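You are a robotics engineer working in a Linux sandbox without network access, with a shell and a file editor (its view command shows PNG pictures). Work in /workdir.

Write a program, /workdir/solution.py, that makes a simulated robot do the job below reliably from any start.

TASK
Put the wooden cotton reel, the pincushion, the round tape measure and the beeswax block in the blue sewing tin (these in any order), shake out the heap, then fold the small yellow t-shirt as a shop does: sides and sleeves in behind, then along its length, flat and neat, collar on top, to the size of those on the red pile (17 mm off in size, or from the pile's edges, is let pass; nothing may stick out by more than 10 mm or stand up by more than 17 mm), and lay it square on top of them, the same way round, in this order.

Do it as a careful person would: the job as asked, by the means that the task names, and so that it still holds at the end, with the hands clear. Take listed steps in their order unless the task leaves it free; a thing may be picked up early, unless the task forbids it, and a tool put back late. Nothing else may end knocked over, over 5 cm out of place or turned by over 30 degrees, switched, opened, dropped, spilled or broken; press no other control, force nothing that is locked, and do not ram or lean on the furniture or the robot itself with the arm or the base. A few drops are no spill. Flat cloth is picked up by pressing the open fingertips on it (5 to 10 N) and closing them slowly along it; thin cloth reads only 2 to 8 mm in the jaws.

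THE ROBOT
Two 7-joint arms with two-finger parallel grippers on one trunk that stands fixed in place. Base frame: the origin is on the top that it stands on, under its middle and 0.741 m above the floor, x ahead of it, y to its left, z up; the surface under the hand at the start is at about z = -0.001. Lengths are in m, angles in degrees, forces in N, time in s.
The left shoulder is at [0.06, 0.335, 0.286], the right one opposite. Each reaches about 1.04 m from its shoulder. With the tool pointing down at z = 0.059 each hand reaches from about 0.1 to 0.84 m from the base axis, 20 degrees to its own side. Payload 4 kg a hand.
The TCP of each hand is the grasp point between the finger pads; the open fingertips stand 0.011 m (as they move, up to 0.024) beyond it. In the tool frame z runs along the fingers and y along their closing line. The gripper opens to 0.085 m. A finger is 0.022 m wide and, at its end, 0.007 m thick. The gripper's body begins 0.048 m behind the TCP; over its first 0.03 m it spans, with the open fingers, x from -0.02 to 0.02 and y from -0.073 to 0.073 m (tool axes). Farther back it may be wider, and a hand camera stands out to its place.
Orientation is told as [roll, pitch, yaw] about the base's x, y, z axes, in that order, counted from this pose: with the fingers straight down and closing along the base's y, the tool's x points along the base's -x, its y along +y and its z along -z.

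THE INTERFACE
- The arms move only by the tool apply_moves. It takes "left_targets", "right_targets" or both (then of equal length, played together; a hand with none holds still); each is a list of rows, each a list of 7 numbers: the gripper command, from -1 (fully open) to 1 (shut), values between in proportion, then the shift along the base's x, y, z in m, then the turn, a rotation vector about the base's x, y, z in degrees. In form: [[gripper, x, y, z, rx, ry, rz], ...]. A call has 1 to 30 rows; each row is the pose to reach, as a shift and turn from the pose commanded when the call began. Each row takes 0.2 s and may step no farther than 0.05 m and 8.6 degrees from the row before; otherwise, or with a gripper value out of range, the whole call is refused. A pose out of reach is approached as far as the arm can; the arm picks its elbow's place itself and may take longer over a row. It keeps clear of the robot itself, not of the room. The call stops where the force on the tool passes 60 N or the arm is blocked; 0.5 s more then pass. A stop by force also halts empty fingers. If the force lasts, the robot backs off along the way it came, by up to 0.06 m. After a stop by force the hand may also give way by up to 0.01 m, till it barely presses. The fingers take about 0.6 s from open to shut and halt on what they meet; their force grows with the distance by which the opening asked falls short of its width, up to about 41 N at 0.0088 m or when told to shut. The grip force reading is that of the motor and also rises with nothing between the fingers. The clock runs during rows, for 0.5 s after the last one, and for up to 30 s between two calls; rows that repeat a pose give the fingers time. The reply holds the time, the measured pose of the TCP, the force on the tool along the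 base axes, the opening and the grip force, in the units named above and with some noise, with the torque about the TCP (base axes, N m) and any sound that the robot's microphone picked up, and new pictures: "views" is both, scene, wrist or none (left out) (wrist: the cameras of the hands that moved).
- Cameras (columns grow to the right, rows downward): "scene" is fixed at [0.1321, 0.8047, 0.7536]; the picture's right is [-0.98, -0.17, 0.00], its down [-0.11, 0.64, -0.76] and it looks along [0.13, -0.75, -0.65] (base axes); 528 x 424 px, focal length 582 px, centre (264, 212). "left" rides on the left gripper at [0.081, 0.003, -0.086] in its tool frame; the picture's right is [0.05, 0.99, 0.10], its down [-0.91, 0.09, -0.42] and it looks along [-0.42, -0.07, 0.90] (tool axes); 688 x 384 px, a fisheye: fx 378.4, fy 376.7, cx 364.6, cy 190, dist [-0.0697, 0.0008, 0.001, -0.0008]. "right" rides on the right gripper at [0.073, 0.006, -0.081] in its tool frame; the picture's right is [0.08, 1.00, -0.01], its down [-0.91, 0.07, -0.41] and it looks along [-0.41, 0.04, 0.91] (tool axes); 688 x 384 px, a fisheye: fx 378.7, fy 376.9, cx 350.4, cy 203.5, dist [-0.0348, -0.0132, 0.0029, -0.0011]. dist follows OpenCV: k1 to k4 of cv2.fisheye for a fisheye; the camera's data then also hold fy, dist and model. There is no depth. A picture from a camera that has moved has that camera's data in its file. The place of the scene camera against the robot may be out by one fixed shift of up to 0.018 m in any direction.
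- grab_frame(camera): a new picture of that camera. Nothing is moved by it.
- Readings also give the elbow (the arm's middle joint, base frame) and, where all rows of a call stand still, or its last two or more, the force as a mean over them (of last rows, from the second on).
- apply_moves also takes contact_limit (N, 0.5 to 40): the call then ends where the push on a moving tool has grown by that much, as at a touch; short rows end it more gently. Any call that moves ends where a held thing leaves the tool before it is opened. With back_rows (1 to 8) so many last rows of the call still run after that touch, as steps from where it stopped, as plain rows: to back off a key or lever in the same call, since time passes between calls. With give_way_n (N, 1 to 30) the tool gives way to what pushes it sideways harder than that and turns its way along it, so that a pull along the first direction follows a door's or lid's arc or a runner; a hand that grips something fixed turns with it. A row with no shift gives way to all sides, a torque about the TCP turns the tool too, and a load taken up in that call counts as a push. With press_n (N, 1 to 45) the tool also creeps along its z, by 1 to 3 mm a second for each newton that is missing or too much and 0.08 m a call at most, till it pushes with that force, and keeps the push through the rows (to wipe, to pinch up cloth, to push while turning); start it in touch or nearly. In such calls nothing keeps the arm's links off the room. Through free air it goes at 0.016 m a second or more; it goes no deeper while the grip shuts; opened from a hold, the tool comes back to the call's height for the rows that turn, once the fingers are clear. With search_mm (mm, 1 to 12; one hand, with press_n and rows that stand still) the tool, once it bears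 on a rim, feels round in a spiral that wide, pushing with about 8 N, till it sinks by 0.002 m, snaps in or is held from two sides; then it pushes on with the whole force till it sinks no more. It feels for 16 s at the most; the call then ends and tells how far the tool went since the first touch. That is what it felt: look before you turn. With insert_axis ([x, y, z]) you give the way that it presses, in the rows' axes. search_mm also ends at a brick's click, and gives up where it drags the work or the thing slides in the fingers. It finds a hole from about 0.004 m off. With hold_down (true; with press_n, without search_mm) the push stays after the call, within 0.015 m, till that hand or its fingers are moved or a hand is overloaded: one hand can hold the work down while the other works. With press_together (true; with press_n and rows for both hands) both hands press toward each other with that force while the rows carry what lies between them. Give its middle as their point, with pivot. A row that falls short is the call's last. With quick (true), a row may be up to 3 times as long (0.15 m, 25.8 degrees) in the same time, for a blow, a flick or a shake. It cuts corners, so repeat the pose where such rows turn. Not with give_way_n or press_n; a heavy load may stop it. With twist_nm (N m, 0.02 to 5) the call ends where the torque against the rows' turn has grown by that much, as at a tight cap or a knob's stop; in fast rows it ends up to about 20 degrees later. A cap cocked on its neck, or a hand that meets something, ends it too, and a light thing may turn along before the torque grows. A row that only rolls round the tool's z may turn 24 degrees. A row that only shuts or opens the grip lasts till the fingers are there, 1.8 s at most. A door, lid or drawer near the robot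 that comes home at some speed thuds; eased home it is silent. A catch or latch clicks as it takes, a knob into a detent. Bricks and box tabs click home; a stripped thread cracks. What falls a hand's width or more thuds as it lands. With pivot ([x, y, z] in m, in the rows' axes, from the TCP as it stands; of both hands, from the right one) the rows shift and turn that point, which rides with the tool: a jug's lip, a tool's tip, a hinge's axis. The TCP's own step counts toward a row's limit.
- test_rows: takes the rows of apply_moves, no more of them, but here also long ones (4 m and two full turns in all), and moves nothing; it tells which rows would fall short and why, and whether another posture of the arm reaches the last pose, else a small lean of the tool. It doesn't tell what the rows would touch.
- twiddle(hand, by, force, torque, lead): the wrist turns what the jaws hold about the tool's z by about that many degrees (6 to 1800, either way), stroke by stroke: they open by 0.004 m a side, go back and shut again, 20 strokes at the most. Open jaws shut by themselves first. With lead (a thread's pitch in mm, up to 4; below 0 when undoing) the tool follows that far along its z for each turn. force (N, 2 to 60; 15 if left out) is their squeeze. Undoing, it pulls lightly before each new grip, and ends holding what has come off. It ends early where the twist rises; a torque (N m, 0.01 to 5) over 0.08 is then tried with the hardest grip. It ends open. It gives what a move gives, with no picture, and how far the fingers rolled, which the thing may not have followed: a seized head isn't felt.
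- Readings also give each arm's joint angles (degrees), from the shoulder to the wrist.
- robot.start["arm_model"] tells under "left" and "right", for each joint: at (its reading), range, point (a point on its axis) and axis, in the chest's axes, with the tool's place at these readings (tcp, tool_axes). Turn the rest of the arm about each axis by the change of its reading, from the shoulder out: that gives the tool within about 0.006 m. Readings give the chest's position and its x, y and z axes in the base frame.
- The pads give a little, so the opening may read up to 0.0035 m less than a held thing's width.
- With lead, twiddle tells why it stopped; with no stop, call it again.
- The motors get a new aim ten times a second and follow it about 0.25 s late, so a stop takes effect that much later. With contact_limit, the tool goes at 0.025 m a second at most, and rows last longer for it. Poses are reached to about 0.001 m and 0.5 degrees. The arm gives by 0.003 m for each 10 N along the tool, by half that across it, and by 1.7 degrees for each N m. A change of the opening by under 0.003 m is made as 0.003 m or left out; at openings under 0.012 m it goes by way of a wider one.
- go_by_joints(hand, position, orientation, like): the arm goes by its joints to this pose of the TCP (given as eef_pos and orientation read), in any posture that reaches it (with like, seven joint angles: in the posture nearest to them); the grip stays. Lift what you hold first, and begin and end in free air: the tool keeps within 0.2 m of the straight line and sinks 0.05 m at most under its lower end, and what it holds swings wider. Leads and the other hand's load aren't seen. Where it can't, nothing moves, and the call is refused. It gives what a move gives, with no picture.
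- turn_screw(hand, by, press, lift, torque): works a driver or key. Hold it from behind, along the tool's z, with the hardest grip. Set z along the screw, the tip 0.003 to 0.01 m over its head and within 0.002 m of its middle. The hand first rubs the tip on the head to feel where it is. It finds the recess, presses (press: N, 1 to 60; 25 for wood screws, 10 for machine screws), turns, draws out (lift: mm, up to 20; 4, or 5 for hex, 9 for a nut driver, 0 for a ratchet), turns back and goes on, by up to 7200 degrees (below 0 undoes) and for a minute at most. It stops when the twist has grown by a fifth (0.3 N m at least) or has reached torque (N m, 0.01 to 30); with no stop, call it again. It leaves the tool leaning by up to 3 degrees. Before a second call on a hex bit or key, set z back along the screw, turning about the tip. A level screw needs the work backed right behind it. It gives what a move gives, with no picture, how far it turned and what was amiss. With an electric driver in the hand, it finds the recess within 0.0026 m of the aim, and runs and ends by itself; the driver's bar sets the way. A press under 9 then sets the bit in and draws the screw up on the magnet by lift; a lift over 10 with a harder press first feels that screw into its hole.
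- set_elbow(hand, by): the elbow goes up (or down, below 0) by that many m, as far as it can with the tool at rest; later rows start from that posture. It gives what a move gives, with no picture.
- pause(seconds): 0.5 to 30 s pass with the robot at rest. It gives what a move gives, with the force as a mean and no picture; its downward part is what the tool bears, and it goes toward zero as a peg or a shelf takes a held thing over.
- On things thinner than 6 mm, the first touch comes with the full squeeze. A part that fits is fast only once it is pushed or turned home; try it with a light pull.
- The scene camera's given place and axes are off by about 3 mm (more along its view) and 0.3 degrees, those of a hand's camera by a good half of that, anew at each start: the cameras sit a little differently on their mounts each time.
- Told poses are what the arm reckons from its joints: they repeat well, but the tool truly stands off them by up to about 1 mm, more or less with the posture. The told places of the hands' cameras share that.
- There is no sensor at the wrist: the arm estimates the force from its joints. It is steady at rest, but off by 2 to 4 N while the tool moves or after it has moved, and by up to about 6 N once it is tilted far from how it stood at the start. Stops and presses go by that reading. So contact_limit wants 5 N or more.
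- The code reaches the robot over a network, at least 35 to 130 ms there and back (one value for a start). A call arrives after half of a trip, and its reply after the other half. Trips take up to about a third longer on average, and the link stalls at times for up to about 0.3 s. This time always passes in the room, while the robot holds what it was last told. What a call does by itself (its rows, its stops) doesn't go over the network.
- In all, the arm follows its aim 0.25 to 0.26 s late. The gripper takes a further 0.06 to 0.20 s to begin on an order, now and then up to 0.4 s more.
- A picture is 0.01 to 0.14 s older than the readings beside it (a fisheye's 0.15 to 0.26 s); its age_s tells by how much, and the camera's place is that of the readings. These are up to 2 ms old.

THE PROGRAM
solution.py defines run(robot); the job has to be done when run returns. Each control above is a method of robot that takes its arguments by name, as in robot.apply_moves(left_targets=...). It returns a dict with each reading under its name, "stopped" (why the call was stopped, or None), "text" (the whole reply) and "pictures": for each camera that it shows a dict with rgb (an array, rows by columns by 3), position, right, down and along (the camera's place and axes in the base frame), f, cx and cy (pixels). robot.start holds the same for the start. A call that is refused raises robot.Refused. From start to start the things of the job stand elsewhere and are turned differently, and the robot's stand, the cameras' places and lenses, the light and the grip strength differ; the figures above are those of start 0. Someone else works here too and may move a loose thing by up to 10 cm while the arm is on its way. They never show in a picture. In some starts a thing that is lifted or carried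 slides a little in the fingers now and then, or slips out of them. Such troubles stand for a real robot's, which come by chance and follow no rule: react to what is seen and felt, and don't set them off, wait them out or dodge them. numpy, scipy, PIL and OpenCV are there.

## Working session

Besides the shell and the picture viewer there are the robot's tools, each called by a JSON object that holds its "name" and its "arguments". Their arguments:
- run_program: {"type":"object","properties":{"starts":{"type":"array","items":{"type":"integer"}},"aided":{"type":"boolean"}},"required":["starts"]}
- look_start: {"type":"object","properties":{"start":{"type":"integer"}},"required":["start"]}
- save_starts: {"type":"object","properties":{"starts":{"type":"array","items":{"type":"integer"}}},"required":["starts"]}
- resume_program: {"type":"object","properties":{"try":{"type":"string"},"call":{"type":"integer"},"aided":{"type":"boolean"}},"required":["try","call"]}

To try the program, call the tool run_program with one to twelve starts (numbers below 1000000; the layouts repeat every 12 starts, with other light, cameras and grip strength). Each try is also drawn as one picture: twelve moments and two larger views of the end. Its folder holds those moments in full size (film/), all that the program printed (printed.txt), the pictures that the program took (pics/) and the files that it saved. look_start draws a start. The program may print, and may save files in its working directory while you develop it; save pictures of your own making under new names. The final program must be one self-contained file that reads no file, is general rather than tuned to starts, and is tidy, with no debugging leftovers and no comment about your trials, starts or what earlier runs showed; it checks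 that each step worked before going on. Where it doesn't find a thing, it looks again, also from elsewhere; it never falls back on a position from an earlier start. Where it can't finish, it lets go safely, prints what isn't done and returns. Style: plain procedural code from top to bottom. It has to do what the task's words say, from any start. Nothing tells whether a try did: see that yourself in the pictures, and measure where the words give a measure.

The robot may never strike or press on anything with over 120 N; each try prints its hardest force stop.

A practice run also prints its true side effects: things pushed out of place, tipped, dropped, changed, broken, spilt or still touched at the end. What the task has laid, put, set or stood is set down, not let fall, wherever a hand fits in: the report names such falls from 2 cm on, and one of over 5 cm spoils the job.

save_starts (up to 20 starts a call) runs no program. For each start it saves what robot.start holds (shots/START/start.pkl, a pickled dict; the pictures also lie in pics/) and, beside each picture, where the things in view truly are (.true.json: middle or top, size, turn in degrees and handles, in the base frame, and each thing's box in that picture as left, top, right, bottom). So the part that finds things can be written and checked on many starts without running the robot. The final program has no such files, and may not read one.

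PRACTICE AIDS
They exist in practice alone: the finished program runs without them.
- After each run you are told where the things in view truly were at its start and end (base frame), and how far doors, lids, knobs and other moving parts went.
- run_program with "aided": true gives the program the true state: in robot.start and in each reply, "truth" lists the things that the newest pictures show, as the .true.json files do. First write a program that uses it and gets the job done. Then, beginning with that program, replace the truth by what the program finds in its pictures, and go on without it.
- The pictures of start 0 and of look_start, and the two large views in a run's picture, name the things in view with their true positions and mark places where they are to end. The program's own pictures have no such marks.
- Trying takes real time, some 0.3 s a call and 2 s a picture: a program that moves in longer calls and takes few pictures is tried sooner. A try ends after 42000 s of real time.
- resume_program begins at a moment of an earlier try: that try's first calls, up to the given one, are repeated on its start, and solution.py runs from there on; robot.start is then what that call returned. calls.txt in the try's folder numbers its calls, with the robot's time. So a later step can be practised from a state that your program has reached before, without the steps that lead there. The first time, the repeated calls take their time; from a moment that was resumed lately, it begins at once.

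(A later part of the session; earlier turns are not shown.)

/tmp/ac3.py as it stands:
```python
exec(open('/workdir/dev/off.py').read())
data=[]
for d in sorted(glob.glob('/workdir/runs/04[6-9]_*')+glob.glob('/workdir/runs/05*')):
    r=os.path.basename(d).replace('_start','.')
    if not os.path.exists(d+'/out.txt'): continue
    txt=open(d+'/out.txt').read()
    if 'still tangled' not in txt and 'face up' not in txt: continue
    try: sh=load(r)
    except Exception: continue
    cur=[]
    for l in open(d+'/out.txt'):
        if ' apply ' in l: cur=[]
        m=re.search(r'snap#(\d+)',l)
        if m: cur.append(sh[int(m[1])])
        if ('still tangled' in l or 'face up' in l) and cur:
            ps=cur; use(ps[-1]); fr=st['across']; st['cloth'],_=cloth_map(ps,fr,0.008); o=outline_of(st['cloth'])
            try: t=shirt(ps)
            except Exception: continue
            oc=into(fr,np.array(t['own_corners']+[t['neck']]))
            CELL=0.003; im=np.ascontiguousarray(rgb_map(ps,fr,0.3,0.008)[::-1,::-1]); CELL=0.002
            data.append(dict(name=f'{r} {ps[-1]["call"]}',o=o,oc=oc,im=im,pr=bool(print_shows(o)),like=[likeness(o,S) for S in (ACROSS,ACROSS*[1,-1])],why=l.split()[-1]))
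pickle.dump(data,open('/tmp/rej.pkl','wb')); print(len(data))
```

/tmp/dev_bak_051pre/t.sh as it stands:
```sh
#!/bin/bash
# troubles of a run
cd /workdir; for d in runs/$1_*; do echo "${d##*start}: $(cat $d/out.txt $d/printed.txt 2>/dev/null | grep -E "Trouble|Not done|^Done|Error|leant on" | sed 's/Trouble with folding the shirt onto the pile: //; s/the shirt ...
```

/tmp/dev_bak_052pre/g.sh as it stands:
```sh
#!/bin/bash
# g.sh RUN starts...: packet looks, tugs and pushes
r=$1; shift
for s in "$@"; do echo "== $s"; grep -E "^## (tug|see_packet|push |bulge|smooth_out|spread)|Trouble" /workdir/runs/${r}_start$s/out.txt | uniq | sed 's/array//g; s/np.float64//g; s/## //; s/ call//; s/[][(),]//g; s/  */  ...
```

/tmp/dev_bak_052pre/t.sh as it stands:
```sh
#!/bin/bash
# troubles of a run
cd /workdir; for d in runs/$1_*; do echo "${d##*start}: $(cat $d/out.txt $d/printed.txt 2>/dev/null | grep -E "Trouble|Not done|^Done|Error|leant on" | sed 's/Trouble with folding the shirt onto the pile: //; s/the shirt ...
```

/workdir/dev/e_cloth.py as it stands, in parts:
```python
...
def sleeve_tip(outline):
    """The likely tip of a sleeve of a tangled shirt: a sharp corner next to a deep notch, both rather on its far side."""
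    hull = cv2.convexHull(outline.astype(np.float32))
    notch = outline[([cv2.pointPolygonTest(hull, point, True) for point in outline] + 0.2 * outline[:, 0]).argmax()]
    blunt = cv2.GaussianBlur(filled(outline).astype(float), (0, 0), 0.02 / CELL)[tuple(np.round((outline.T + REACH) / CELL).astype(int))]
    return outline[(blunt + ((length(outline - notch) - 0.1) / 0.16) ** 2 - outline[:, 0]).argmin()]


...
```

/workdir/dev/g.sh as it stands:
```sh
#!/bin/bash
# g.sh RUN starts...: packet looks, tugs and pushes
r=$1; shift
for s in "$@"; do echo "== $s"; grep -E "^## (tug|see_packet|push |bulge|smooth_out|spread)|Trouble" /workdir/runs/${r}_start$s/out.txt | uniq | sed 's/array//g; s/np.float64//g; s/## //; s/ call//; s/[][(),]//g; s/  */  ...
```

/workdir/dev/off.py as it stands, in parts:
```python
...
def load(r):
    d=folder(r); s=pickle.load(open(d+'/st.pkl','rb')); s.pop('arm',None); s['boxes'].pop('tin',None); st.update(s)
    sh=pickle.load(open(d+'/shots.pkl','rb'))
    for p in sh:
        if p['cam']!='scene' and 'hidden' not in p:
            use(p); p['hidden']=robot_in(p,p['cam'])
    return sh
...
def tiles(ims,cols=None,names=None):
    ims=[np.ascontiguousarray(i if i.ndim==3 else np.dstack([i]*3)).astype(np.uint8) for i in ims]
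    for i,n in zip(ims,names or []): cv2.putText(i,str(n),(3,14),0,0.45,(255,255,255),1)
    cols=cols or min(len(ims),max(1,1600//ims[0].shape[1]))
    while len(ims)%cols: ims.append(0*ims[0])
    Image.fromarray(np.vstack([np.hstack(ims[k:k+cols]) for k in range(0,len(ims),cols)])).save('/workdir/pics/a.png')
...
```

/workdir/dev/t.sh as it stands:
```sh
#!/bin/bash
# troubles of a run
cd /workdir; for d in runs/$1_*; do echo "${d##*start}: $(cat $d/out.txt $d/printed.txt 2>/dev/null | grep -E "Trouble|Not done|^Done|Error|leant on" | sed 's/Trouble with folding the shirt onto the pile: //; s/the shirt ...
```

{"name": "run_program", "arguments": {"starts": [48,49,50,51,64,53,54,79,116,57,58,59], "aided": true}}

```text
start 48: the program ran to its end; ended at 672 s after 257 calls; force stops 0; side effects: none; picture: runs/052_start48/film.png
truly, at the start (base frame, m): wooden cotton reel middle [0.423, 0.25, 0.027], turned 168.0 degrees; blue sewing tin inside top [0.415, 0.13, 0.01], turned 97.0 degrees; pincushion middle [0.454, 0.296, 0.026], turned 8.0 degrees; round tape measure middle [0.363, 0.304, 0.015], turned -3.0 degrees; beeswax block middle [0.333, 0.249, 0.016], turned 60.0 degrees; small yellow t-shirt middle [0.125, 0.166, 0.027], its own corners (two of the hem, then the upper outer ends) [[0.135, 0.086, -0.003], [0.121, 0.158, -0.003], [0.223, 0.223, -0.004], [0.051, 0.104, -0.004]], the middle of its top edge [0.142, 0.253, 0.001], 21% lying open; blue sewing tin middle [0.415, 0.13, 0.024], turned 97.0 degrees; mending board middle [0.407, 0.199, 0.001], turned -83.0 degrees; dark willow basket middle [0.402, -0.233, 0.033], turned 14.0 degrees; blue shorts middle [0.279, 0.853, 0.047], its own corners (two of the hem,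 then the upper outer ends) [[0.284, 0.915, 0.017], [0.205, 0.836, 0.017], [0.178, 0.845, 0.041], [0.262, 0.952, 0.02]], the middle of its top edge [0.204, 0.811, 0.061], 19% lying open; wicker basket middle [0.272, 0.846, 0.033], turned 35.0 degrees; folded red t-shirt middle [0.081, 0.527, 0.027], turned -99.0 degrees
truly, at the end (base frame, m): wooden cotton reel middle [0.446, 0.164, 0.031], turned 168.0 degrees; blue sewing tin inside top [0.412, 0.128, 0.01], turned 97.0 degrees; pincushion middle [0.375, 0.159, 0.03], turned 8.0 degrees; round tape measure middle [0.384, 0.095, 0.019], turned 12.0 degrees; beeswax block middle [0.452, 0.102, 0.02], turned 97.0 degrees; small yellow t-shirt middle [0.076, 0.526, 0.049], its own corners (two of the hem, then the upper outer ends) [[0.181, 0.528, 0.047], [0.165, 0.502, 0.046], [0.062, 0.494, 0.05], [0.082, 0.465, 0.051]], the middle of its top edge [0.179, 0.502, 0.046], 25% lying open; dark willow basket middle [0.402, -0.233, 0.033], turned 14.0 degrees; folded red t-shirt middle [0.08, 0.527, 0.027], turned -100.0 degrees; blue sewing tin middle [0.412, 0.128, 0.024], turned 97.0 degrees; folded red t-shirt middle [0.08, 0.523, 0.005], turned -101.0 degrees; mending board middle [0.4, 0.196, 0.001], turned -84.0 degrees

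start 49: the program ran to its end; ended at 1579 s after 569 calls; force stops 0; side effects: none; picture: runs/052_start49/film.png
truly, at the start (base frame, m): wooden cotton reel middle [0.469, 0.173, 0.026], turned -149.0 degrees; blue sewing tin inside top [0.49, 0.042, 0.009], turned 107.0 degrees; pincushion middle [0.472, 0.23, 0.025], turned 50.0 degrees; round tape measure middle [0.393, 0.204, 0.014], turned -54.0 degrees; beeswax block middle [0.424, 0.135, 0.015], turned 85.0 degrees; small yellow t-shirt middle [0.168, 0.163, 0.026], its own corners (two of the hem, then the upper outer ends) [[0.149, 0.084, -0.005], [0.162, 0.157, -0.005], [0.28, 0.183, -0.005], [0.078, 0.129, -0.005]], the middle of its top edge [0.213, 0.239, 0.0], 21% lying open; blue sewing tin middle [0.49, 0.042, 0.022], turned 107.0 degrees; mending board middle [0.469, 0.109, -0.001], turned -73.0 degrees; dark willow basket middle [0.391, -0.208, 0.031], turned 12.0 degrees; folded red t-shirt middle [0.116, 0.533, 0.025], turned -98.0 degrees
truly, at the end (base frame, m): wooden cotton reel middle [0.524, 0.079, 0.033], turned -118.0 degrees; blue sewing tin inside top [0.496, 0.045, 0.012], turned 107.0 degrees; pincushion middle [0.461, 0.059, 0.034], turned 51.0 degrees; round tape measure middle [0.538, 0.027, 0.02], turned -55.0 degrees; beeswax block middle [0.475, 0.005, 0.022], turned 107.0 degrees; small yellow t-shirt middle [0.374, 0.197, 0.009], its own corners (two of the hem, then the upper outer ends) [[0.357, -0.042, -0.003], [0.455, 0.159, 0.006], [0.288, 0.461, 0.0], [0.377, 0.012, 0.003]], the middle of its top edge [0.435, 0.244, 0.01], 39% lying open; folded red t-shirt middle [0.11, 0.532, 0.025], turned -104.0 degrees; folded red t-shirt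 middle [0.115, 0.527, 0.004], turned -106.0 degrees

start 50: the program ran to its end; ended at 1771 s after 708 calls; force stops 0; side effects: none; picture: runs/052_start50/film.png
truly, at the start (base frame, m): wooden cotton reel middle [0.481, 0.24, 0.023], turned 55.0 degrees; blue sewing tin inside top [0.45, 0.138, 0.006], turned -84.0 degrees; pincushion middle [0.45, 0.32, 0.022], turned -138.0 degrees; round tape measure middle [0.371, 0.3, 0.011], turned 22.0 degrees; beeswax block middle [0.368, 0.236, 0.012], turned 25.0 degrees; small yellow t-shirt middle [0.153, 0.093, 0.023], its own corners (two of the hem, then the upper outer ends) [[0.177, 0.015, -0.007], [0.151, 0.084, -0.007], [0.242, 0.165, -0.008], [0.091, 0.02, -0.008]], the middle of its top edge [0.155, 0.182, -0.003], 21% lying open; blue sewing tin middle [0.45, 0.138, 0.02], turned -84.0 degrees; mending board middle [0.439, 0.198, -0.003], turned -78.0 degrees; folded red t-shirt middle [0.129, 0.543, 0.023], turned -96.0 degrees
truly, at the end (base frame, m): wooden cotton reel middle [0.474, 0.182, 0.027], turned 52.0 degrees; blue sewing tin inside top [0.442, 0.139, 0.006], turned -84.0 degrees; pincushion middle [0.409, 0.165, 0.026], turned -138.0 degrees; round tape measure middle [0.416, 0.107, 0.015], turned 18.0 degrees; beeswax block middle [0.481, 0.112, 0.016], turned 6.0 degrees; small yellow t-shirt middle [0.332, 0.311, 0.021], its own corners (two of the hem, then the upper outer ends) [[0.292, 0.229, -0.004], [0.442, 0.396, 0.015], [0.363, 0.323, -0.002], [0.338, 0.345, 0.019]], the middle of its top edge [0.26, 0.241, -0.007], 18% lying open; mending board middle [0.428, 0.19, -0.003], turned -74.0 degrees; blue sewing tin middle [0.442, 0.139, 0.02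], turned -84.0 degrees; folded red t-shirt middle [0.138, 0.542, 0.023], turned -96.0 degrees; folded red t-shirt middle [0.137, 0.53, 0.001], turned -98.0 degrees

start 51: the program ran to its end; ended at 955 s after 330 calls; force stops 0; side effects: none; picture: runs/052_start51/film.png
truly, at the start (base frame, m): wooden cotton reel middle [0.513, 0.202, 0.024], turned 99.0 degrees; blue sewing tin inside top [0.463, 0.102, 0.007], turned 91.0 degrees; pincushion middle [0.515, 0.264, 0.023], turned -179.0 degrees; round tape measure middle [0.406, 0.274, 0.012], turned 10.0 degrees; beeswax block middle [0.405, 0.216, 0.013], turned -171.0 degrees; small yellow t-shirt middle [0.213, 0.087, 0.023], its own corners (two of the hem, then the upper outer ends) [[0.209, 0.006, -0.007], [0.208, 0.08, -0.007], [0.321, 0.125, -0.007], [0.13, 0.04, -0.007]], the middle of its top edge [0.246, 0.17, -0.003], 21% lying open; blue sewing tin middle [0.463, 0.102, 0.02], turned 91.0 degrees; folded red t-shirt middle [0.205, 0.502, 0.023], turned -85.0 degrees; mending board middle [0.451, 0.16, -0.003], turned -90.0 degrees; folded red t-shirt middle [0.209, 0.503, 0.002], turned -86.0 degrees; dark willow basket middle [0.346, -0.235, 0.029], turned 30.0 degrees
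truly, at the end (base frame, m): wooden cotton reel middle [0.493, 0.135, 0.028], turned 113.0 degrees; blue sewing tin inside top [0.457, 0.1, 0.007], turned 91.0 degrees; pincushion middle [0.427, 0.133, 0.027], turned -179.0 degrees; round tape measure middle [0.43, 0.069, 0.016], turned 10.0 degrees; beeswax block middle [0.494, 0.067, 0.017], turned -179.0 degrees; small yellow t-shirt middle [0.203, 0.503, 0.045], its own corners (two of the hem, then the upper outer ends) [[0.294, 0.525, 0.042], [0.295, 0.503, 0.044], [0.211, 0.512, 0.044], [0.219, 0.453, 0.046]], the middle of its top edge [0.311, 0.502, 0.042], 25% lying open; folded red t-shirt middle [0.208, 0.504, 0.023], turned -87.0 degrees; folded red t-shirt middle [0.209, 0.504, 0.002], turned -87.0 degrees

start 64: the program ran to its end; ended at 1199 s after 456 calls; force stops 0; side effects: none; picture: runs/052_start64/film.png
truly, at the start (base frame, m): wooden cotton reel middle [0.48, -0.374, 0.025], turned -80.0 degrees; blue sewing tin inside top [0.448, -0.483, 0.008], turned 88.0 degrees; pincushion middle [0.503, -0.293, 0.024], turned -141.0 degrees; round tape measure middle [0.422, -0.298, 0.013], turned -178.0 degrees; beeswax block middle [0.394, -0.371, 0.014], turned -83.0 degrees; small yellow t-shirt middle [0.158, -0.46, 0.024], its own corners (two of the hem, then the upper outer ends) [[0.159, -0.541, -0.006], [0.154, -0.467, -0.006], [0.263, -0.415, -0.006], [0.078, -0.513, -0.006]], the middle of its top edge [0.184, -0.375, -0.002], 21% lying open; blue sewing tin middle [0.448, -0.483, 0.021], turned 88.0 degrees; mending board middle [0.45, -0.413, -0.002], turned -92.0 degrees; dark willow basket middle [0.284, -0.821, 0.03], turned 0.0 degrees; folded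 red t-shirt middle [0.201, -0.106, 0.024], turned -79.0 degrees; blue shorts middle [0.388, 0.218, 0.045], its own corners (two of the hem, then the upper outer ends) [[0.399, 0.28, 0.014], [0.312, 0.209, 0.014], [0.286, 0.221, 0.038], [0.38, 0.319, 0.017]], the middle of its top edge [0.309, 0.184, 0.058], 19% lying open
truly, at the end (base frame, m): wooden cotton reel middle [0.481, -0.429, 0.029], turned -73.0 degrees; blue sewing tin inside top [0.446, -0.476, 0.008], turned 89.0 degrees; pincushion middle [0.417, -0.44, 0.028], turned -138.0 degrees; round tape measure middle [0.417, -0.5, 0.017], turned -174.0 degrees; beeswax block middle [0.485, -0.489, 0.018], turned -88.0 degrees; small yellow t-shirt middle [0.201, -0.104, 0.046], its own corners (two of the hem, then the upper outer ends) [[0.282, -0.05, 0.043], [0.273, -0.143, 0.042], [0.229, -0.115, 0.039], [0.233, -0.156, 0.052]], the middle of its top edge [0.307, -0.096, 0.036], 27% lying open; mending board middle [0.45, -0.413, -0.002], turned -92.0 degrees; blue sewing tin middle [0.446, -0.476, 0.021], turned 89.0 degrees; folded red t-shirt middle [0.206, -0.106, 0.024], turned -79.0 degrees; folded red t-shirt middle [0.214, -0.104, 0.003], turned -80.0 degrees; blue shorts middle [0.388, 0.218, 0.045], its own corners (two of the hem, then the upper outer ends) [[0.399, 0.28, 0.014], [0.312, 0.209, 0.014], [0.286, 0.221, 0.038], [0.38, 0.319, 0.017]], the middle of its top edge [0.309, 0.184, 0.058], 19% lying open; wicker basket middle [0.38, 0.212, 0.03], turned 29.0 degrees

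start 53: the program ran to its end; ended at 743 s after 273 calls; force stops 0; side effects: none; picture: runs/052_start53/film.png
truly, at the start (base frame, m): wooden cotton reel middle [0.493, 0.154, 0.026], turned 51.0 degrees; blue sewing tin inside top [0.452, 0.039, 0.009], turned 84.0 degrees; pincushion middle [0.533, 0.203, 0.025], turned 24.0 degrees; round tape measure middle [0.419, 0.219, 0.014], turned 4.0 degrees; beeswax block middle [0.435, 0.147, 0.015], turned -155.0 degrees; small yellow t-shirt middle [0.152, 0.1, 0.025], its own corners (two of the hem, then the upper outer ends) [[0.172, 0.021, -0.005], [0.15, 0.092, -0.005], [0.243, 0.169, -0.005], [0.087, 0.03, -0.005]], the middle of its top edge [0.158, 0.189, 0.0], 21% lying open; blue sewing tin middle [0.452, 0.039, 0.022], turned 84.0 degrees; mending board middle [0.459, 0.108, -0.001], turned -96.0 degrees; folded red t-shirt middle [0.179, 0.505, 0.025], turned -104.0 degrees
truly, at the end (base frame, m): wooden cotton reel middle [0.408, 0.013, 0.03], turned 96.0 degrees; blue sewing tin inside top [0.449, 0.039, 0.009], turned 84.0 degrees; pincushion middle [0.478, 0.009, 0.029], turned 24.0 degrees; round tape measure middle [0.484, 0.067, 0.018], turned 3.0 degrees; beeswax block middle [0.415, 0.073, 0.019], turned 174.0 degrees; small yellow t-shirt middle [0.179, 0.503, 0.047], its own corners (two of the hem, then the upper outer ends) [[0.275, 0.496, 0.044], [0.273, 0.455, 0.046], [0.159, 0.474, 0.048], [0.196, 0.446, 0.054]], the middle of its top edge [0.273, 0.461, 0.048], 25% lying open; blue sewing tin middle [0.449, 0.039, 0.022], turned 84.0 degrees; mending board middle [0.459, 0.108, -0.001], turned -96.0 degrees; folded red t-shirt middle [0.179,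 0.505, 0.025], turned -104.0 degrees; folded red t-shirt middle [0.179, 0.497, 0.004], turned -105.0 degrees

start 54: the program ran to its end; ended at 1689 s after 606 calls; force stops 0; side effects: none; picture: runs/052_start54/film.png
truly, at the start (base frame, m): wooden cotton reel middle [0.471, 0.147, 0.029], turned 156.0 degrees; blue sewing tin inside top [0.478, 0.024, 0.012], turned 124.0 degrees; pincushion middle [0.439, 0.198, 0.028], turned 138.0 degrees; round tape measure middle [0.38, 0.166, 0.017], turned 160.0 degrees; beeswax block middle [0.386, 0.081, 0.018], turned -141.0 degrees; small yellow t-shirt middle [0.184, 0.113, 0.029], its own corners (two of the hem, then the upper outer ends) [[0.181, 0.032, -0.001], [0.18, 0.105, -0.001], [0.292, 0.151, -0.002], [0.102, 0.064, -0.002]], the middle of its top edge [0.217, 0.196, 0.002], 21% lying open; blue sewing tin middle [0.478, 0.024, 0.026], turned 124.0 degrees; mending board middle [0.452, 0.078, 0.003], turned -67.0 degrees; dark willow basket middle [0.297, -0.299, 0.035], turned -14.0 degrees; blue shorts middle [0.444, 0.724, 0.049], its own corners (two of the hem, then the upper outer ends) [[0.507, 0.717, 0.018], [0.43, 0.798, 0.019], [0.44, 0.825, 0.043], [0.544, 0.738, 0.022]], the middle of its top edge [0.405, 0.8, 0.062], 20% lying open; folded red t-shirt middle [0.171, 0.513, 0.028], turned -82.0 degrees; folded red t-shirt middle [0.176, 0.515, 0.007], turned -84.0 degrees
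truly, at the end (base frame, m): wooden cotton reel middle [0.482, 0.082, 0.033], turned 157.0 degrees; blue sewing tin inside top [0.473, 0.028, 0.012], turned 124.0 degrees; pincushion middle [0.423, 0.041, 0.032], turned 93.0 degrees; round tape measure middle [0.461, -0.014, 0.021], turned 159.0 degrees; beeswax block middle [0.514, 0.027, 0.022], turned -146.0 degrees; small yellow t-shirt middle [0.156, 0.52, 0.05], its own corners (two of the hem, then the upper outer ends) [[0.253, 0.552, 0.05], [0.236, 0.504, 0.05], [0.15, 0.47, 0.049], [0.188, 0.473, 0.058]], the middle of its top edge [0.26, 0.535, 0.049], 25% lying open; blue sewing tin middle [0.473, 0.028, 0.026], turned 124.0 degrees; mending board middle [0.438, 0.075, 0.003], turned -68.0 degrees

start 79: the program ran to its end; ended at 1532 s after 508 calls; force stops 0; side effects: none; picture: runs/052_start79/film.png
truly, at the start (base frame, m): wooden cotton reel middle [0.332, 0.143, 0.026], turned 35.0 degrees; blue sewing tin inside top [0.395, 0.043, 0.009], turned 142.0 degrees; pincushion middle [0.247, 0.173, 0.025], turned 81.0 degrees; round tape measure middle [0.21, 0.102, 0.014], turned 67.0 degrees; beeswax block middle [0.285, 0.079, 0.015], turned -70.0 degrees; small yellow t-shirt middle [0.171, -0.161, 0.025], its own corners (two of the hem, then the upper outer ends) [[0.237, -0.208, -0.005], [0.174, -0.169, -0.005], [0.196, -0.05, -0.005], [0.167, -0.257, -0.005]], the middle of its top edge [0.117, -0.091, -0.001], 21% lying open; blue sewing tin middle [0.395, 0.043, 0.022], turned 142.0 degrees; mending board middle [0.33, 0.077, -0.001], turned -33.0 degrees
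truly, at the end (base frame, m): wooden cotton reel middle [0.387, 0.097, 0.038], turned 34.0 degrees; blue sewing tin inside top [0.389, 0.045, 0.016], turned 142.0 degrees; pincushion middle [0.343, 0.039, 0.038], turned 80.0 degrees; round tape measure middle [0.393, 0.005, 0.024], turned 66.0 degrees; beeswax block middle [0.433, 0.053, 0.024], turned -39.0 degrees; small yellow t-shirt middle [0.322, 0.049, 0.007], its own corners (two of the hem, then the upper outer ends) [[0.311, 0.027, 0.01], [0.076, 0.127, 0.018], [0.378, 0.259, 0.002], [0.454, -0.155, -0.004]], the middle of its top edge [0.486, 0.024, 0.001], 59% lying open; blue sewing tin middle [0.39, 0.045, 0.029], turned 142.0 degrees; mending board middle [0.331, 0.08, -0.001], turned -33.0 degrees; folded red t-shirt middle [-0.11, 0.15, 0.025], turned -42.0 degrees; folded red t-shirt middle [-0.107, 0.154, 0.004], turned -43.0 degrees

start 116: the program ran to its end; ended at 1657 s after 631 calls; force stops 0; side effects: none; picture: runs/052_start116/film.png
truly, at the start (base frame, m): wooden cotton reel middle [0.518, -0.006, 0.031], turned -38.0 degrees; blue sewing tin inside top [0.421, -0.092, 0.014], turned 76.0 degrees; pincushion middle [0.519, 0.073, 0.03], turned 48.0 degrees; round tape measure middle [0.454, 0.085, 0.019], turned 134.0 degrees; beeswax block middle [0.406, 0.021, 0.02], turned -32.0 degrees; small yellow t-shirt middle [0.178, -0.023, 0.031], its own corners (two of the hem, then the upper outer ends) [[0.179, -0.104, 0.001], [0.174, -0.031, 0.001], [0.283, 0.022, 0.0], [0.098, -0.076, 0.0]], the middle of its top edge [0.205, 0.061, 0.005], 21% lying open; blue sewing tin middle [0.421, -0.092, 0.028], turned 76.0 degrees; mending board middle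 [0.451, -0.027, 0.005], turned -110.0 degrees; folded red t-shirt middle [0.273, 0.348, 0.031], turned -115.0 degrees; folded red t-shirt middle [0.271, 0.339, 0.009], turned -117.0 degrees; dark willow basket middle [0.268, -0.4, 0.037], turned -14.0 degrees
truly, at the end (base frame, m): wooden cotton reel middle [0.378, -0.114, 0.042], turned -37.0 degrees; blue sewing tin inside top [0.425, -0.092, 0.021], turned 75.0 degrees; pincushion middle [0.449, -0.125, 0.042], turned 93.0 degrees; round tape measure middle [0.462, -0.068, 0.031], turned 135.0 degrees; beeswax block middle [0.399, -0.05, 0.031], turned -14.0 degrees; small yellow t-shirt middle [0.473, -0.024, 0.012], its own corners (two of the hem, then the upper outer ends) [[0.576, -0.053, 0.001], [0.381, -0.242, 0.001], [0.63, -0.17, 0.005], [0.406, 0.225, 0.01]], the middle of its top edge [0.593, 0.083, 0.009], 61% lying open; blue sewing tin middle [0.424, -0.092, 0.035], turned 75.0 degrees; dark willow basket middle [0.268, -0.4, 0.037], turned -14.0 degrees; mending board middle [0.449, -0.032, 0.005], turned -107.0 degrees; folded red t-shirt middle [0.273, 0.348, 0.031], turned -115.0 degrees; folded red t-shirt middle [0.271, 0.339, 0.009], turned -117.0 degrees

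start 57: the program ran to its end; ended at 784 s after 272 calls; force stops 0; side effects: none; picture: runs/052_start57/film.png
truly, at the start (base frame, m): wooden cotton reel middle [0.418, 0.3, 0.023], turned 77.0 degrees; blue sewing tin inside top [0.415, 0.177, 0.006], turned 111.0 degrees; pincushion middle [0.396, 0.352, 0.022], turned 87.0 degrees; round tape measure middle [0.289, 0.313, 0.011], turned -104.0 degrees; beeswax block middle [0.313, 0.256, 0.012], turned -174.0 degrees; small yellow t-shirt middle [0.102, 0.154, 0.023], its own corners (two of the hem, then the upper outer ends) [[0.108, 0.073, -0.007], [0.098, 0.146, -0.007], [0.204, 0.205, -0.008], [0.026, 0.096, -0.008]], the middle of its top edge [0.124, 0.24, -0.003], 21% lying open; blue sewing tin middle [0.415, 0.177, 0.02], turned 111.0 degrees; mending board middle [0.386, 0.233, -0.003], turned -65.0 degrees; dark willow basket middle [0.348, -0.216, 0.029], turned -11.0 degrees
truly, at the end (base frame, m): wooden cotton reel middle [0.432, 0.225, 0.027], turned 77.0 degrees; blue sewing tin inside top [0.414, 0.18, 0.006], turned 112.0 degrees; pincushion middle [0.374, 0.204, 0.026], turned 88.0 degrees; round tape measure middle [0.395, 0.139, 0.015], turned -103.0 degrees; beeswax block middle [0.458, 0.164, 0.016], turned -157.0 degrees; small yellow t-shirt middle [-0.008, 0.498, 0.045], its own corners (two of the hem, then the upper outer ends) [[0.094, 0.566, 0.043], [0.079, 0.526, 0.044], [0.027, 0.444, 0.043], [0.003, 0.433, 0.047]], the middle of its top edge [0.092, 0.534, 0.042], 25% lying open; dark willow basket middle [0.348, -0.216, 0.029], turned -11.0 degrees; blue sewing tin middle [0.414, 0.18, 0.02], turned 112.0 degrees; mending board middle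 [0.385, 0.233, -0.003], turned -65.0 degrees; folded red t-shirt middle [-0.009, 0.503, 0.022], turned -77.0 degrees; folded red t-shirt middle [-0.005, 0.5, 0.001], turned -78.0 degrees

start 58: the program ran to its end; ended at 891 s after 317 calls; force stops 0; side effects: none; picture: runs/052_start58/film.png
truly, at the start (base frame, m): wooden cotton reel middle [0.477, 0.137, 0.031], turned 13.0 degrees; blue sewing tin inside top [0.41, 0.017, 0.014], turned 88.0 degrees; pincushion middle [0.461, 0.19, 0.03], turned -15.0 degrees; round tape measure middle [0.365, 0.191, 0.019], turned -57.0 degrees; beeswax block middle [0.37, 0.135, 0.02], turned -159.0 degrees; small yellow t-shirt middle [0.171, 0.076, 0.03], its own corners (two of the hem, then the upper outer ends) [[0.16, -0.005, 0.0], [0.165, 0.069, 0.0], [0.281, 0.105, 0.0], [0.084, 0.035, 0.0]], the middle of its top edge [0.21, 0.155, 0.004], 21% lying open; blue sewing tin middle [0.41, 0.017, 0.027], turned 88.0 degrees; mending board middle [0.413, 0.087, 0.004], turned -92.0 degrees; dark willow basket middle [0.314, -0.279, 0.036], turned -8.0 degrees
truly, at the end (base frame, m): wooden cotton reel middle [0.367, -0.015, 0.035], turned 13.0 degrees; blue sewing tin inside top [0.406, 0.017, 0.014], turned 88.0 degrees; pincushion middle [0.437, -0.01, 0.034], turned -15.0 degrees; round tape measure middle [0.437, 0.048, 0.023], turned -57.0 degrees; beeswax block middle [0.372, 0.056, 0.024], turned 177.0 degrees; small yellow t-shirt middle [0.186, 0.506, 0.051], its own corners (two of the hem, then the upper outer ends) [[0.287, 0.507, 0.05], [0.277, 0.483, 0.049], [0.237, 0.554, 0.049], [0.2, 0.449, 0.053]], the middle of its top edge [0.296, 0.492, 0.045], 26% lying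 open; mending board middle [0.413, 0.087, 0.004], turned -92.0 degrees; blue sewing tin middle [0.406, 0.017, 0.027], turned 88.0 degrees; folded red t-shirt middle [0.195, 0.503, 0.03], turned -98.0 degrees; folded red t-shirt middle [0.2, 0.495, 0.009], turned -101.0 degrees

start 59: the program ran to its end; ended at 960 s after 372 calls; force stops 0; side effects: none; picture: runs/052_start59/film.png
truly, at the start (base frame, m): wooden cotton reel middle [0.36, 0.068, 0.028], turned -79.0 degrees; blue sewing tin inside top [0.39, -0.043, 0.011], turned -46.0 degrees; pincushion middle [0.321, 0.126, 0.027], turned -8.0 degrees; round tape measure middle [0.247, 0.062, 0.016], turned 72.0 degrees; beeswax block middle [0.304, 0.023, 0.017], turned 53.0 degrees; small yellow t-shirt middle [0.094, -0.114, 0.028], its own corners (two of the hem, then the upper outer ends) [[0.133, -0.186, -0.003], [0.094, -0.123, -0.003], [0.167, -0.026, -0.003], [0.048, -0.198, -0.003]], the middle of its top edge [0.079, -0.027, 0.002], 21% lying open; blue sewing tin middle [0.39, -0.043, 0.024], turned -46.0 degrees; mending board middle [0.352, 0.013, 0.001], turned -48.0 degrees; dark willow basket middle [0.471, -0.372, 0.033], turned 4.0 degrees
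truly, at the end (base frame, m): blue sewing tin inside top [0.388, -0.046, 0.011], turned -46.0 degrees; pincushion middle [0.345, -0.046, 0.031], turned -8.0 degrees; round tape measure middle [0.386, -0.087, 0.02], turned 73.0 degrees; beeswax block middle [0.438, -0.039, 0.021], turned 45.0 degrees; small yellow t-shirt middle [-0.084, 0.168, 0.048], its own corners (two of the hem, then the upper outer ends) [[-0.021, 0.254, 0.047], [0.006, 0.192, 0.046], [-0.089, 0.207, 0.053], [-0.028, 0.134, 0.058]], the middle of its top edge [-0.001, 0.234, 0.045], 26% lying open; folded red t-shirt middle [-0.081, 0.177, 0.027], turned -49.0 degrees; folded red t-shirt middle [-0.08, 0.186, 0.006], turned -50.0 degrees
```

```bash
cd /workdir; dev/t.sh 052; dev/g.sh 052 48 49 50 51 64 53 54 79 116 57 58 59 | cut -c1-900
```

```text
116: does not lie square on the pile;the cloth left a hand;is still tangled;is still tangled;is still tangled;is still tangled;is still tangled;is still tangled;is still tangled;is still tangled;Not done: folding onto the pile;
48: Done.;
49: the arms do not reach;the cloth left a hand;is still tangled;the cloth left a hand;the cloth left a hand;is still tangled;is still tangled;is still tangled;is still tangled;is still tangled;Not done: folding onto the pile;
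50: is not of the size of the red ones;the fingers find no cloth;the fingers find no cloth;the fingers find no cloth;is still tangled;is still tangled;is still tangled;lies face up;the fingers find no cloth;the fingers find no cloth;Not done: folding onto the pile;
51: Done.;
53: Done.;
54: the arms find no way;the fingers find no cloth;is still tangled;lies face up;Done.;
57: Done.;
58: Done.;
59: Done.;
64: Trouble with putting the tin back: the tin does not get to its place;Trouble with putting the tin back: the tin does not get to its place;Trouble with putting the tin back: the tin does not get to its place;Not done: putting the tin back;
79: the arms find no way;is still tangled;is still tangled;the cloth left a hand;is still tangled;is still tangled;is still tangled;is still tangled;a side is not folded in straight;is still tangled;Not done: folding onto the pile;
== 48
spread 135 ;S 171 .259 -.345 -155 .209 .18 ;S 176 .254 -.346 -154 .217 .178;S 180 .255 -.347 -154 .216 .176;tug .353 -.3 -.06 . 180. ;S 193 .044 -.006 1 .215 .171;tug -.066 .002 -.103 .01 179.499;S 203 .001 .001 0 .22 .172;S 204 .001 .001 0 .22 .174;S 236 .003 -.001 0 .222 .174;bulge 236 -.012 -.086 . .003;smooth_out 236 ;

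== 49
spread 128 ;S 162 .213 -.311 -158 .213 .174;S 167 .191 -.321 -163 .226 .176;push 176 .011 -.005 -8;push 184 -. -.024 -21;push 192 -.007 -.025 -21;S 198 .302 -.214 -142 .222 .174;tug .389 -.146 -.06 . 180. ;S 218 .047 . 5 .218 .18 ;push 223 -.079 -.066 -32;S 229 .017 .089 25 .225 .174;push 233 -.067 -.103 -39;S 239 -.025 .111 33 .226 .175;push 243 -.044 -.125 -23;S 249 -.029 .128 17 .225 .175;push 253 -.039 -.093 -23;S 259 -.018 .095 16 .226 .177;push 263 -.043 -.005 -21;S 265 .029 .017 10 .226 .173;push 269 -.012 -.027 -21;S 271 .04 .026 5 .226 .173;push 275 -.012 -.016 -22;S 277 .042 -.001 -1 .225 .172;S 278 .04 -.002 -2 .226 .173;tug -.072 .013 -.106 .009 180.963;S 288 .004 .007 4 .226 .172;tug -.102 -.05 -.099 -.048 181.031;S 298 .002 .006 2 .226 .171;tug .015 -.076 .011 -.07 -89.893;T the arms do not reach;T the cloth left a hand;T is still tangled;T the cloth left a hand;T is still 

== 50
spread 136 ;S 177 .204 -.379 -164 .21 .222;S 184 .188 -.384 -168 .223 .228;S 192 .179 -.389 -168 .222 .228;tug .286 -.365 -.06 . 180. ;S 207 .046 -.009 -3 .225 .21 ;tug -.064 .01 -.108 .011 179.367;S 223 -.005 .004 3 .231 .218;tug .04 -.106 .038 -.1 -88.998;S 243 -.006 -.001 3 .232 .22 ;tug -.07 .09 -.063 .081 89.021;S 255 -.005 -.001 2 .229 .22 ;tug .032 .108 .034 .097 91.501;S 271 -.004 -.001 2 .231 .22 ;T is not of the size of the red ones;T the fingers find no cloth;T is still tangled;T lies face up;spread 517 ;S 558 .208 -.385 -153 .228 .192;S 565 .213 -.382 -153 .232 .194;S 573 .202 -.388 -153 .23 .192;tug .304 -.336 -.06 . 180. ;S 589 .038 .002 1 .207 .187;tug -.064 -.005 -.1 -.008 179.362;S 601 .013 .001 -1 .244 .188;tug -.112 -.007 -.111 -.01 179.796;S 613 .003 . -1 .248 .187;tug -.122 .013 -.111 .012 179.293;S 633 .003 . -1 .246 .187;tug -.122 .002 -.111 .001 179.497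;T the fing

== 51
spread 139 ;S 178 .076 -.39 180 .203 .177;S 185 .034 -.395 172 .222 .184;push 194 -.04 .02 -19;push 202 -.064 .001 339;push 210 .001 -.022 329;S 218 .213 -.309 -159 .22 .186;tug .316 -.269 -.06 . 180. ;S 232 .035 -.006 -1 .219 .174;tug -.069 .018 -.103 .022 179.615;S 244 .004 .001 2 .225 .178;push 250 -.006 .021 346;S 254 .008 .003 6 .225 .182;push 259 .005 .003 361;S 263 -.001 .001 0 .222 .179;S 265 .003 .002 2 .223 .178;S 301 .005 .003 1 .229 .187;bulge 301 .086 -.099 . .012;S 309 .005 .004 2 .229 .18 ;bulge 309 .085 -.09 . .004;smooth_out 309 ;

== 64
spread 124 ;S 162 .067 -.286 171 .193 .201;S 167 .047 -.284 174 .233 .196;S 173 .043 -.285 173 .237 .198;tug .157 -.3 -.06 . 180. ;S 190 .043 .001 3 .214 .191;push 196 .004 .003 0;S 198 .047 -.001 3 .214 .191;S 199 .047 -. 2 .214 .19 ;tug -.064 -.005 -.102 -.001 180.506;S 210 .003 -. 1 .227 .192;S 211 .003 . 1 .229 .19 ;S 243 .005 -. 1 .231 .192;bulge 243 .112 .039 -.006 . ;smooth_out 243 ;Trouble with putting the tin back: the tin does not get to its place;

== 53
spread 135 ;S 172 .229 -.336 -169 .213 .184;S 179 .223 -.339 -169 .23 .182;S 185 .216 -.341 -169 .229 .18 ;tug .327 -.32 -.06 . 180. ;S 201 .032 -.015 -5 .215 .178;tug -.068 .033 -.103 .04 179.403;S 213 .008 -.005 2 .221 .183;S 217 .007 -.006 2 .219 .183;S 252 .009 -.004 2 .224 .185;bulge 252 .073 -.094 . .004;smooth_out 252 ;

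== 54
spread 123 ;S 161 .08 -.392 175 .227 .184;S 166 .077 -.392 176 .228 .18 ;push 175 -.047 -. 0;push 183 -.005 -.03 -21;push 191 .003 -.028 340;S 197 .188 -.324 -166 .228 .18 ;tug .297 -.297 -.06 . 180. ;S 211 .026 -.007 -2 .216 .183;tug -.078 .018 -.097 .02 179.435;S 223 -.001 -.001 -1 .219 .185;push 232 -.005 .003 360;S 236 .009 .004 -1 .218 .183;S 240 -. -. -1 .217 .185;T the arms find no way;T the fingers find no cloth;T is still tangled;T lies face up;spread 392 ;S 431 .078 -.409 175 .223 .186;S 436 .074 -.408 175 .224 .184;push 445 .019 .004 -10;push 451 -.007 -.02 -29;S 457 .247 -.296 -159 .226 .183;tug .352 -.256 -.06 . 180. ;S 466 .425 -.064 -57 .228 .183;tug .364 .03 -.06 . 180. ;S 486 .042 .007 -1 .217 .175;push 491 -.045 -.005 339;S 495 .053 .004 -7 .218 .176;push 499 -.004 -.022 331;S 503 .055 .013 -4 .217 .179;S 507 .061 .009 -5 .215 .177;tug -.048 .01 -.103 -.012 181.284;S 51

== 79
spread 138 ;T the arms find no way;T is still tangled;T the cloth left a hand;T is still tangled;spread 424 ;T a side is not folded in straight;T is still tangled;

== 116
spread 127 ;S 160 .189 -.291 -158 .202 .197;S 165 .133 -.306 -140 .223 .185;S 171 .13 -.31 -141 .226 .186;tug .216 -.239 -.06 . 180. ;S 183 .038 .01 6 .226 .188;tug -.072 -.024 -.106 -.021 181.065;S 194 -.007 -.002 -1 .23 .188;tug .034 .092 .035 .081 89.866;S 205 -.003 -.002 -1 .229 .187;S 206 -.004 -.002 -1 .228 .187;S 244 -.006 -.002 0 .232 .188;bulge 244 .113 -.043 -.007 . ;S 252 -.008 -.002 0 .23 .188;bulge 252 .112 .058 -.005 . ;smooth_out 252 ;tug .033 .09 .035 .081 89.949;S 262 -.003 -.003 -1 .231 .189;S 301 -.006 -.003 -1 .233 .188;bulge 301 .114 -.04 -.008 . ;S 309 -.007 -.003 -1 .231 .19 ;bulge 309 .113 .06 -.006 . ;smooth_out 309 ;tug .035 .09 .036 .081 89.727;S 319 -.002 -.004 -1 .233 .189;S 358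 -.006 -.003 -1 .233 .191;bulge 358 .114 -.038 -.008 . ;S 366 -.007 -.004 -1 .231 .189;bulge 366 .113 .061 -.006 . ;smooth_out 366 ;T does not lie square on the pile;T the cloth left a

== 57
spread 131 ;S 167 .187 -.4 -168 .207 .177;S 174 .19 -.403 -167 .207 .177;S 180 .172 -.407 -175 .209 .181;S 186 .18 -.4 -174 .208 .178;tug .283 -.389 -.06 . 180. ;S 201 .046 -.011 -6 .215 .177;tug -.052 .029 -.098 .029 180.756;S 213 .013 .005 6 .226 .175;S 217 .011 .004 6 .225 .176;S 251 .01 .002 5 .222 .177;bulge 251 .052 .088 . -.004;smooth_out 251 ;

== 58
spread 143 ;S 181 .185 -.361 -167 .203 .184;S 188 .17 -.366 -167 .23 .185;S 196 .161 -.37 -168 .228 .184;tug .273 -.346 -.06 . 180. ;S 213 .044 -.002 0 .222 .18 ;push 219 .007 . 1;S 223 .042 .001 0 .224 .182;S 227 .046 . 0 .222 .184;tug -.068 -. -.108 -. 180.041;S 239 -.002 .001 0 .23 .186;S 243 -.003 .001 0 .228 .186;S 277 -.003 .001 0 .23 .188;bulge 277 .072 -.098 . .01;S 285 -.002 .003 1 .231 .186;bulge 285 .078 -.096 . .008;S 293 -.002 .003 1 .231 .18 ;bulge 293 .112 .037 -.006 . ;smooth_out 293 ;

== 59
spread 137 ;S 175 .089 -.359 161 .21 .188;S 182 .084 -.359 161 .227 .184;push 191 -.048 .024 -11;push 200 .001 -.026 -38;push 214 .001 -.023 -39;S 223 .266 -.206 -162 .227 .186;tug .372 -.172 -.06 . 180. ;S 247 .039 .005 10 .226 .19 ;tug -.064 -.039 -.104 -.031 180.042;S 266 -.004 .001 -1 .222 .19 ;push 272 -.006 -.034 -38;S 281 -.003 .001 -1 .223 .189;push 286 -.065 -.025 -13;S 296 -.022 .014 -6 .225 .189;push 301 -.008 .007 -3;S 305 -.007 -.008 -5 .225 .192;push 309 -. .002 -1;S 311 -.003 . -1 .225 .19 ;S 314 -.004 . -2 .224 .191;S 351 . -.002 -1 .224 .187;bulge 351 .086 .084 . -.002;smooth_out 351 ;
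```

```bash
cd /workdir && sed -i "s#glob.glob('/workdir/runs/04\[6-9\]_\*')+glob.glob('/workdir/runs/05\*')#glob.glob('/workdir/runs/'+sys.argv[1]+'_*')#" /tmp/ac3.py && cp /tmp/rej.pkl /tmp/rej_old.pkl && python3 /tmp/ac3.py 052 && cat > /tmp/ac4.py <<'EOF'
exec(open('/workdir/dev/off.py').read())
data=pickle.load(open('/tmp/rej.pkl','rb'))
ims=[];names=[]
for D in data:
    im=D['im'].copy()
    for k,c in enumerate(((0.3-D['oc'][:,::-1])/0.003).astype(int)): cv2.putText(im,str(k),(int(c[0])-4,int(c[1])+4),0,0.4,(0,0,255),1)
    cv2.circle(im,tuple(int(x) for x in (0.3-sleeve_tip(D['o'])[::-1])/0.003),4,(255,0,0),1)
    ims.append(im); names.append(D['name'][3:]+' %.2f %.2f'%tuple(D['like']))
tiles(ims,8,names)
EOF
python3 /tmp/ac4.py
```

```text
27
```

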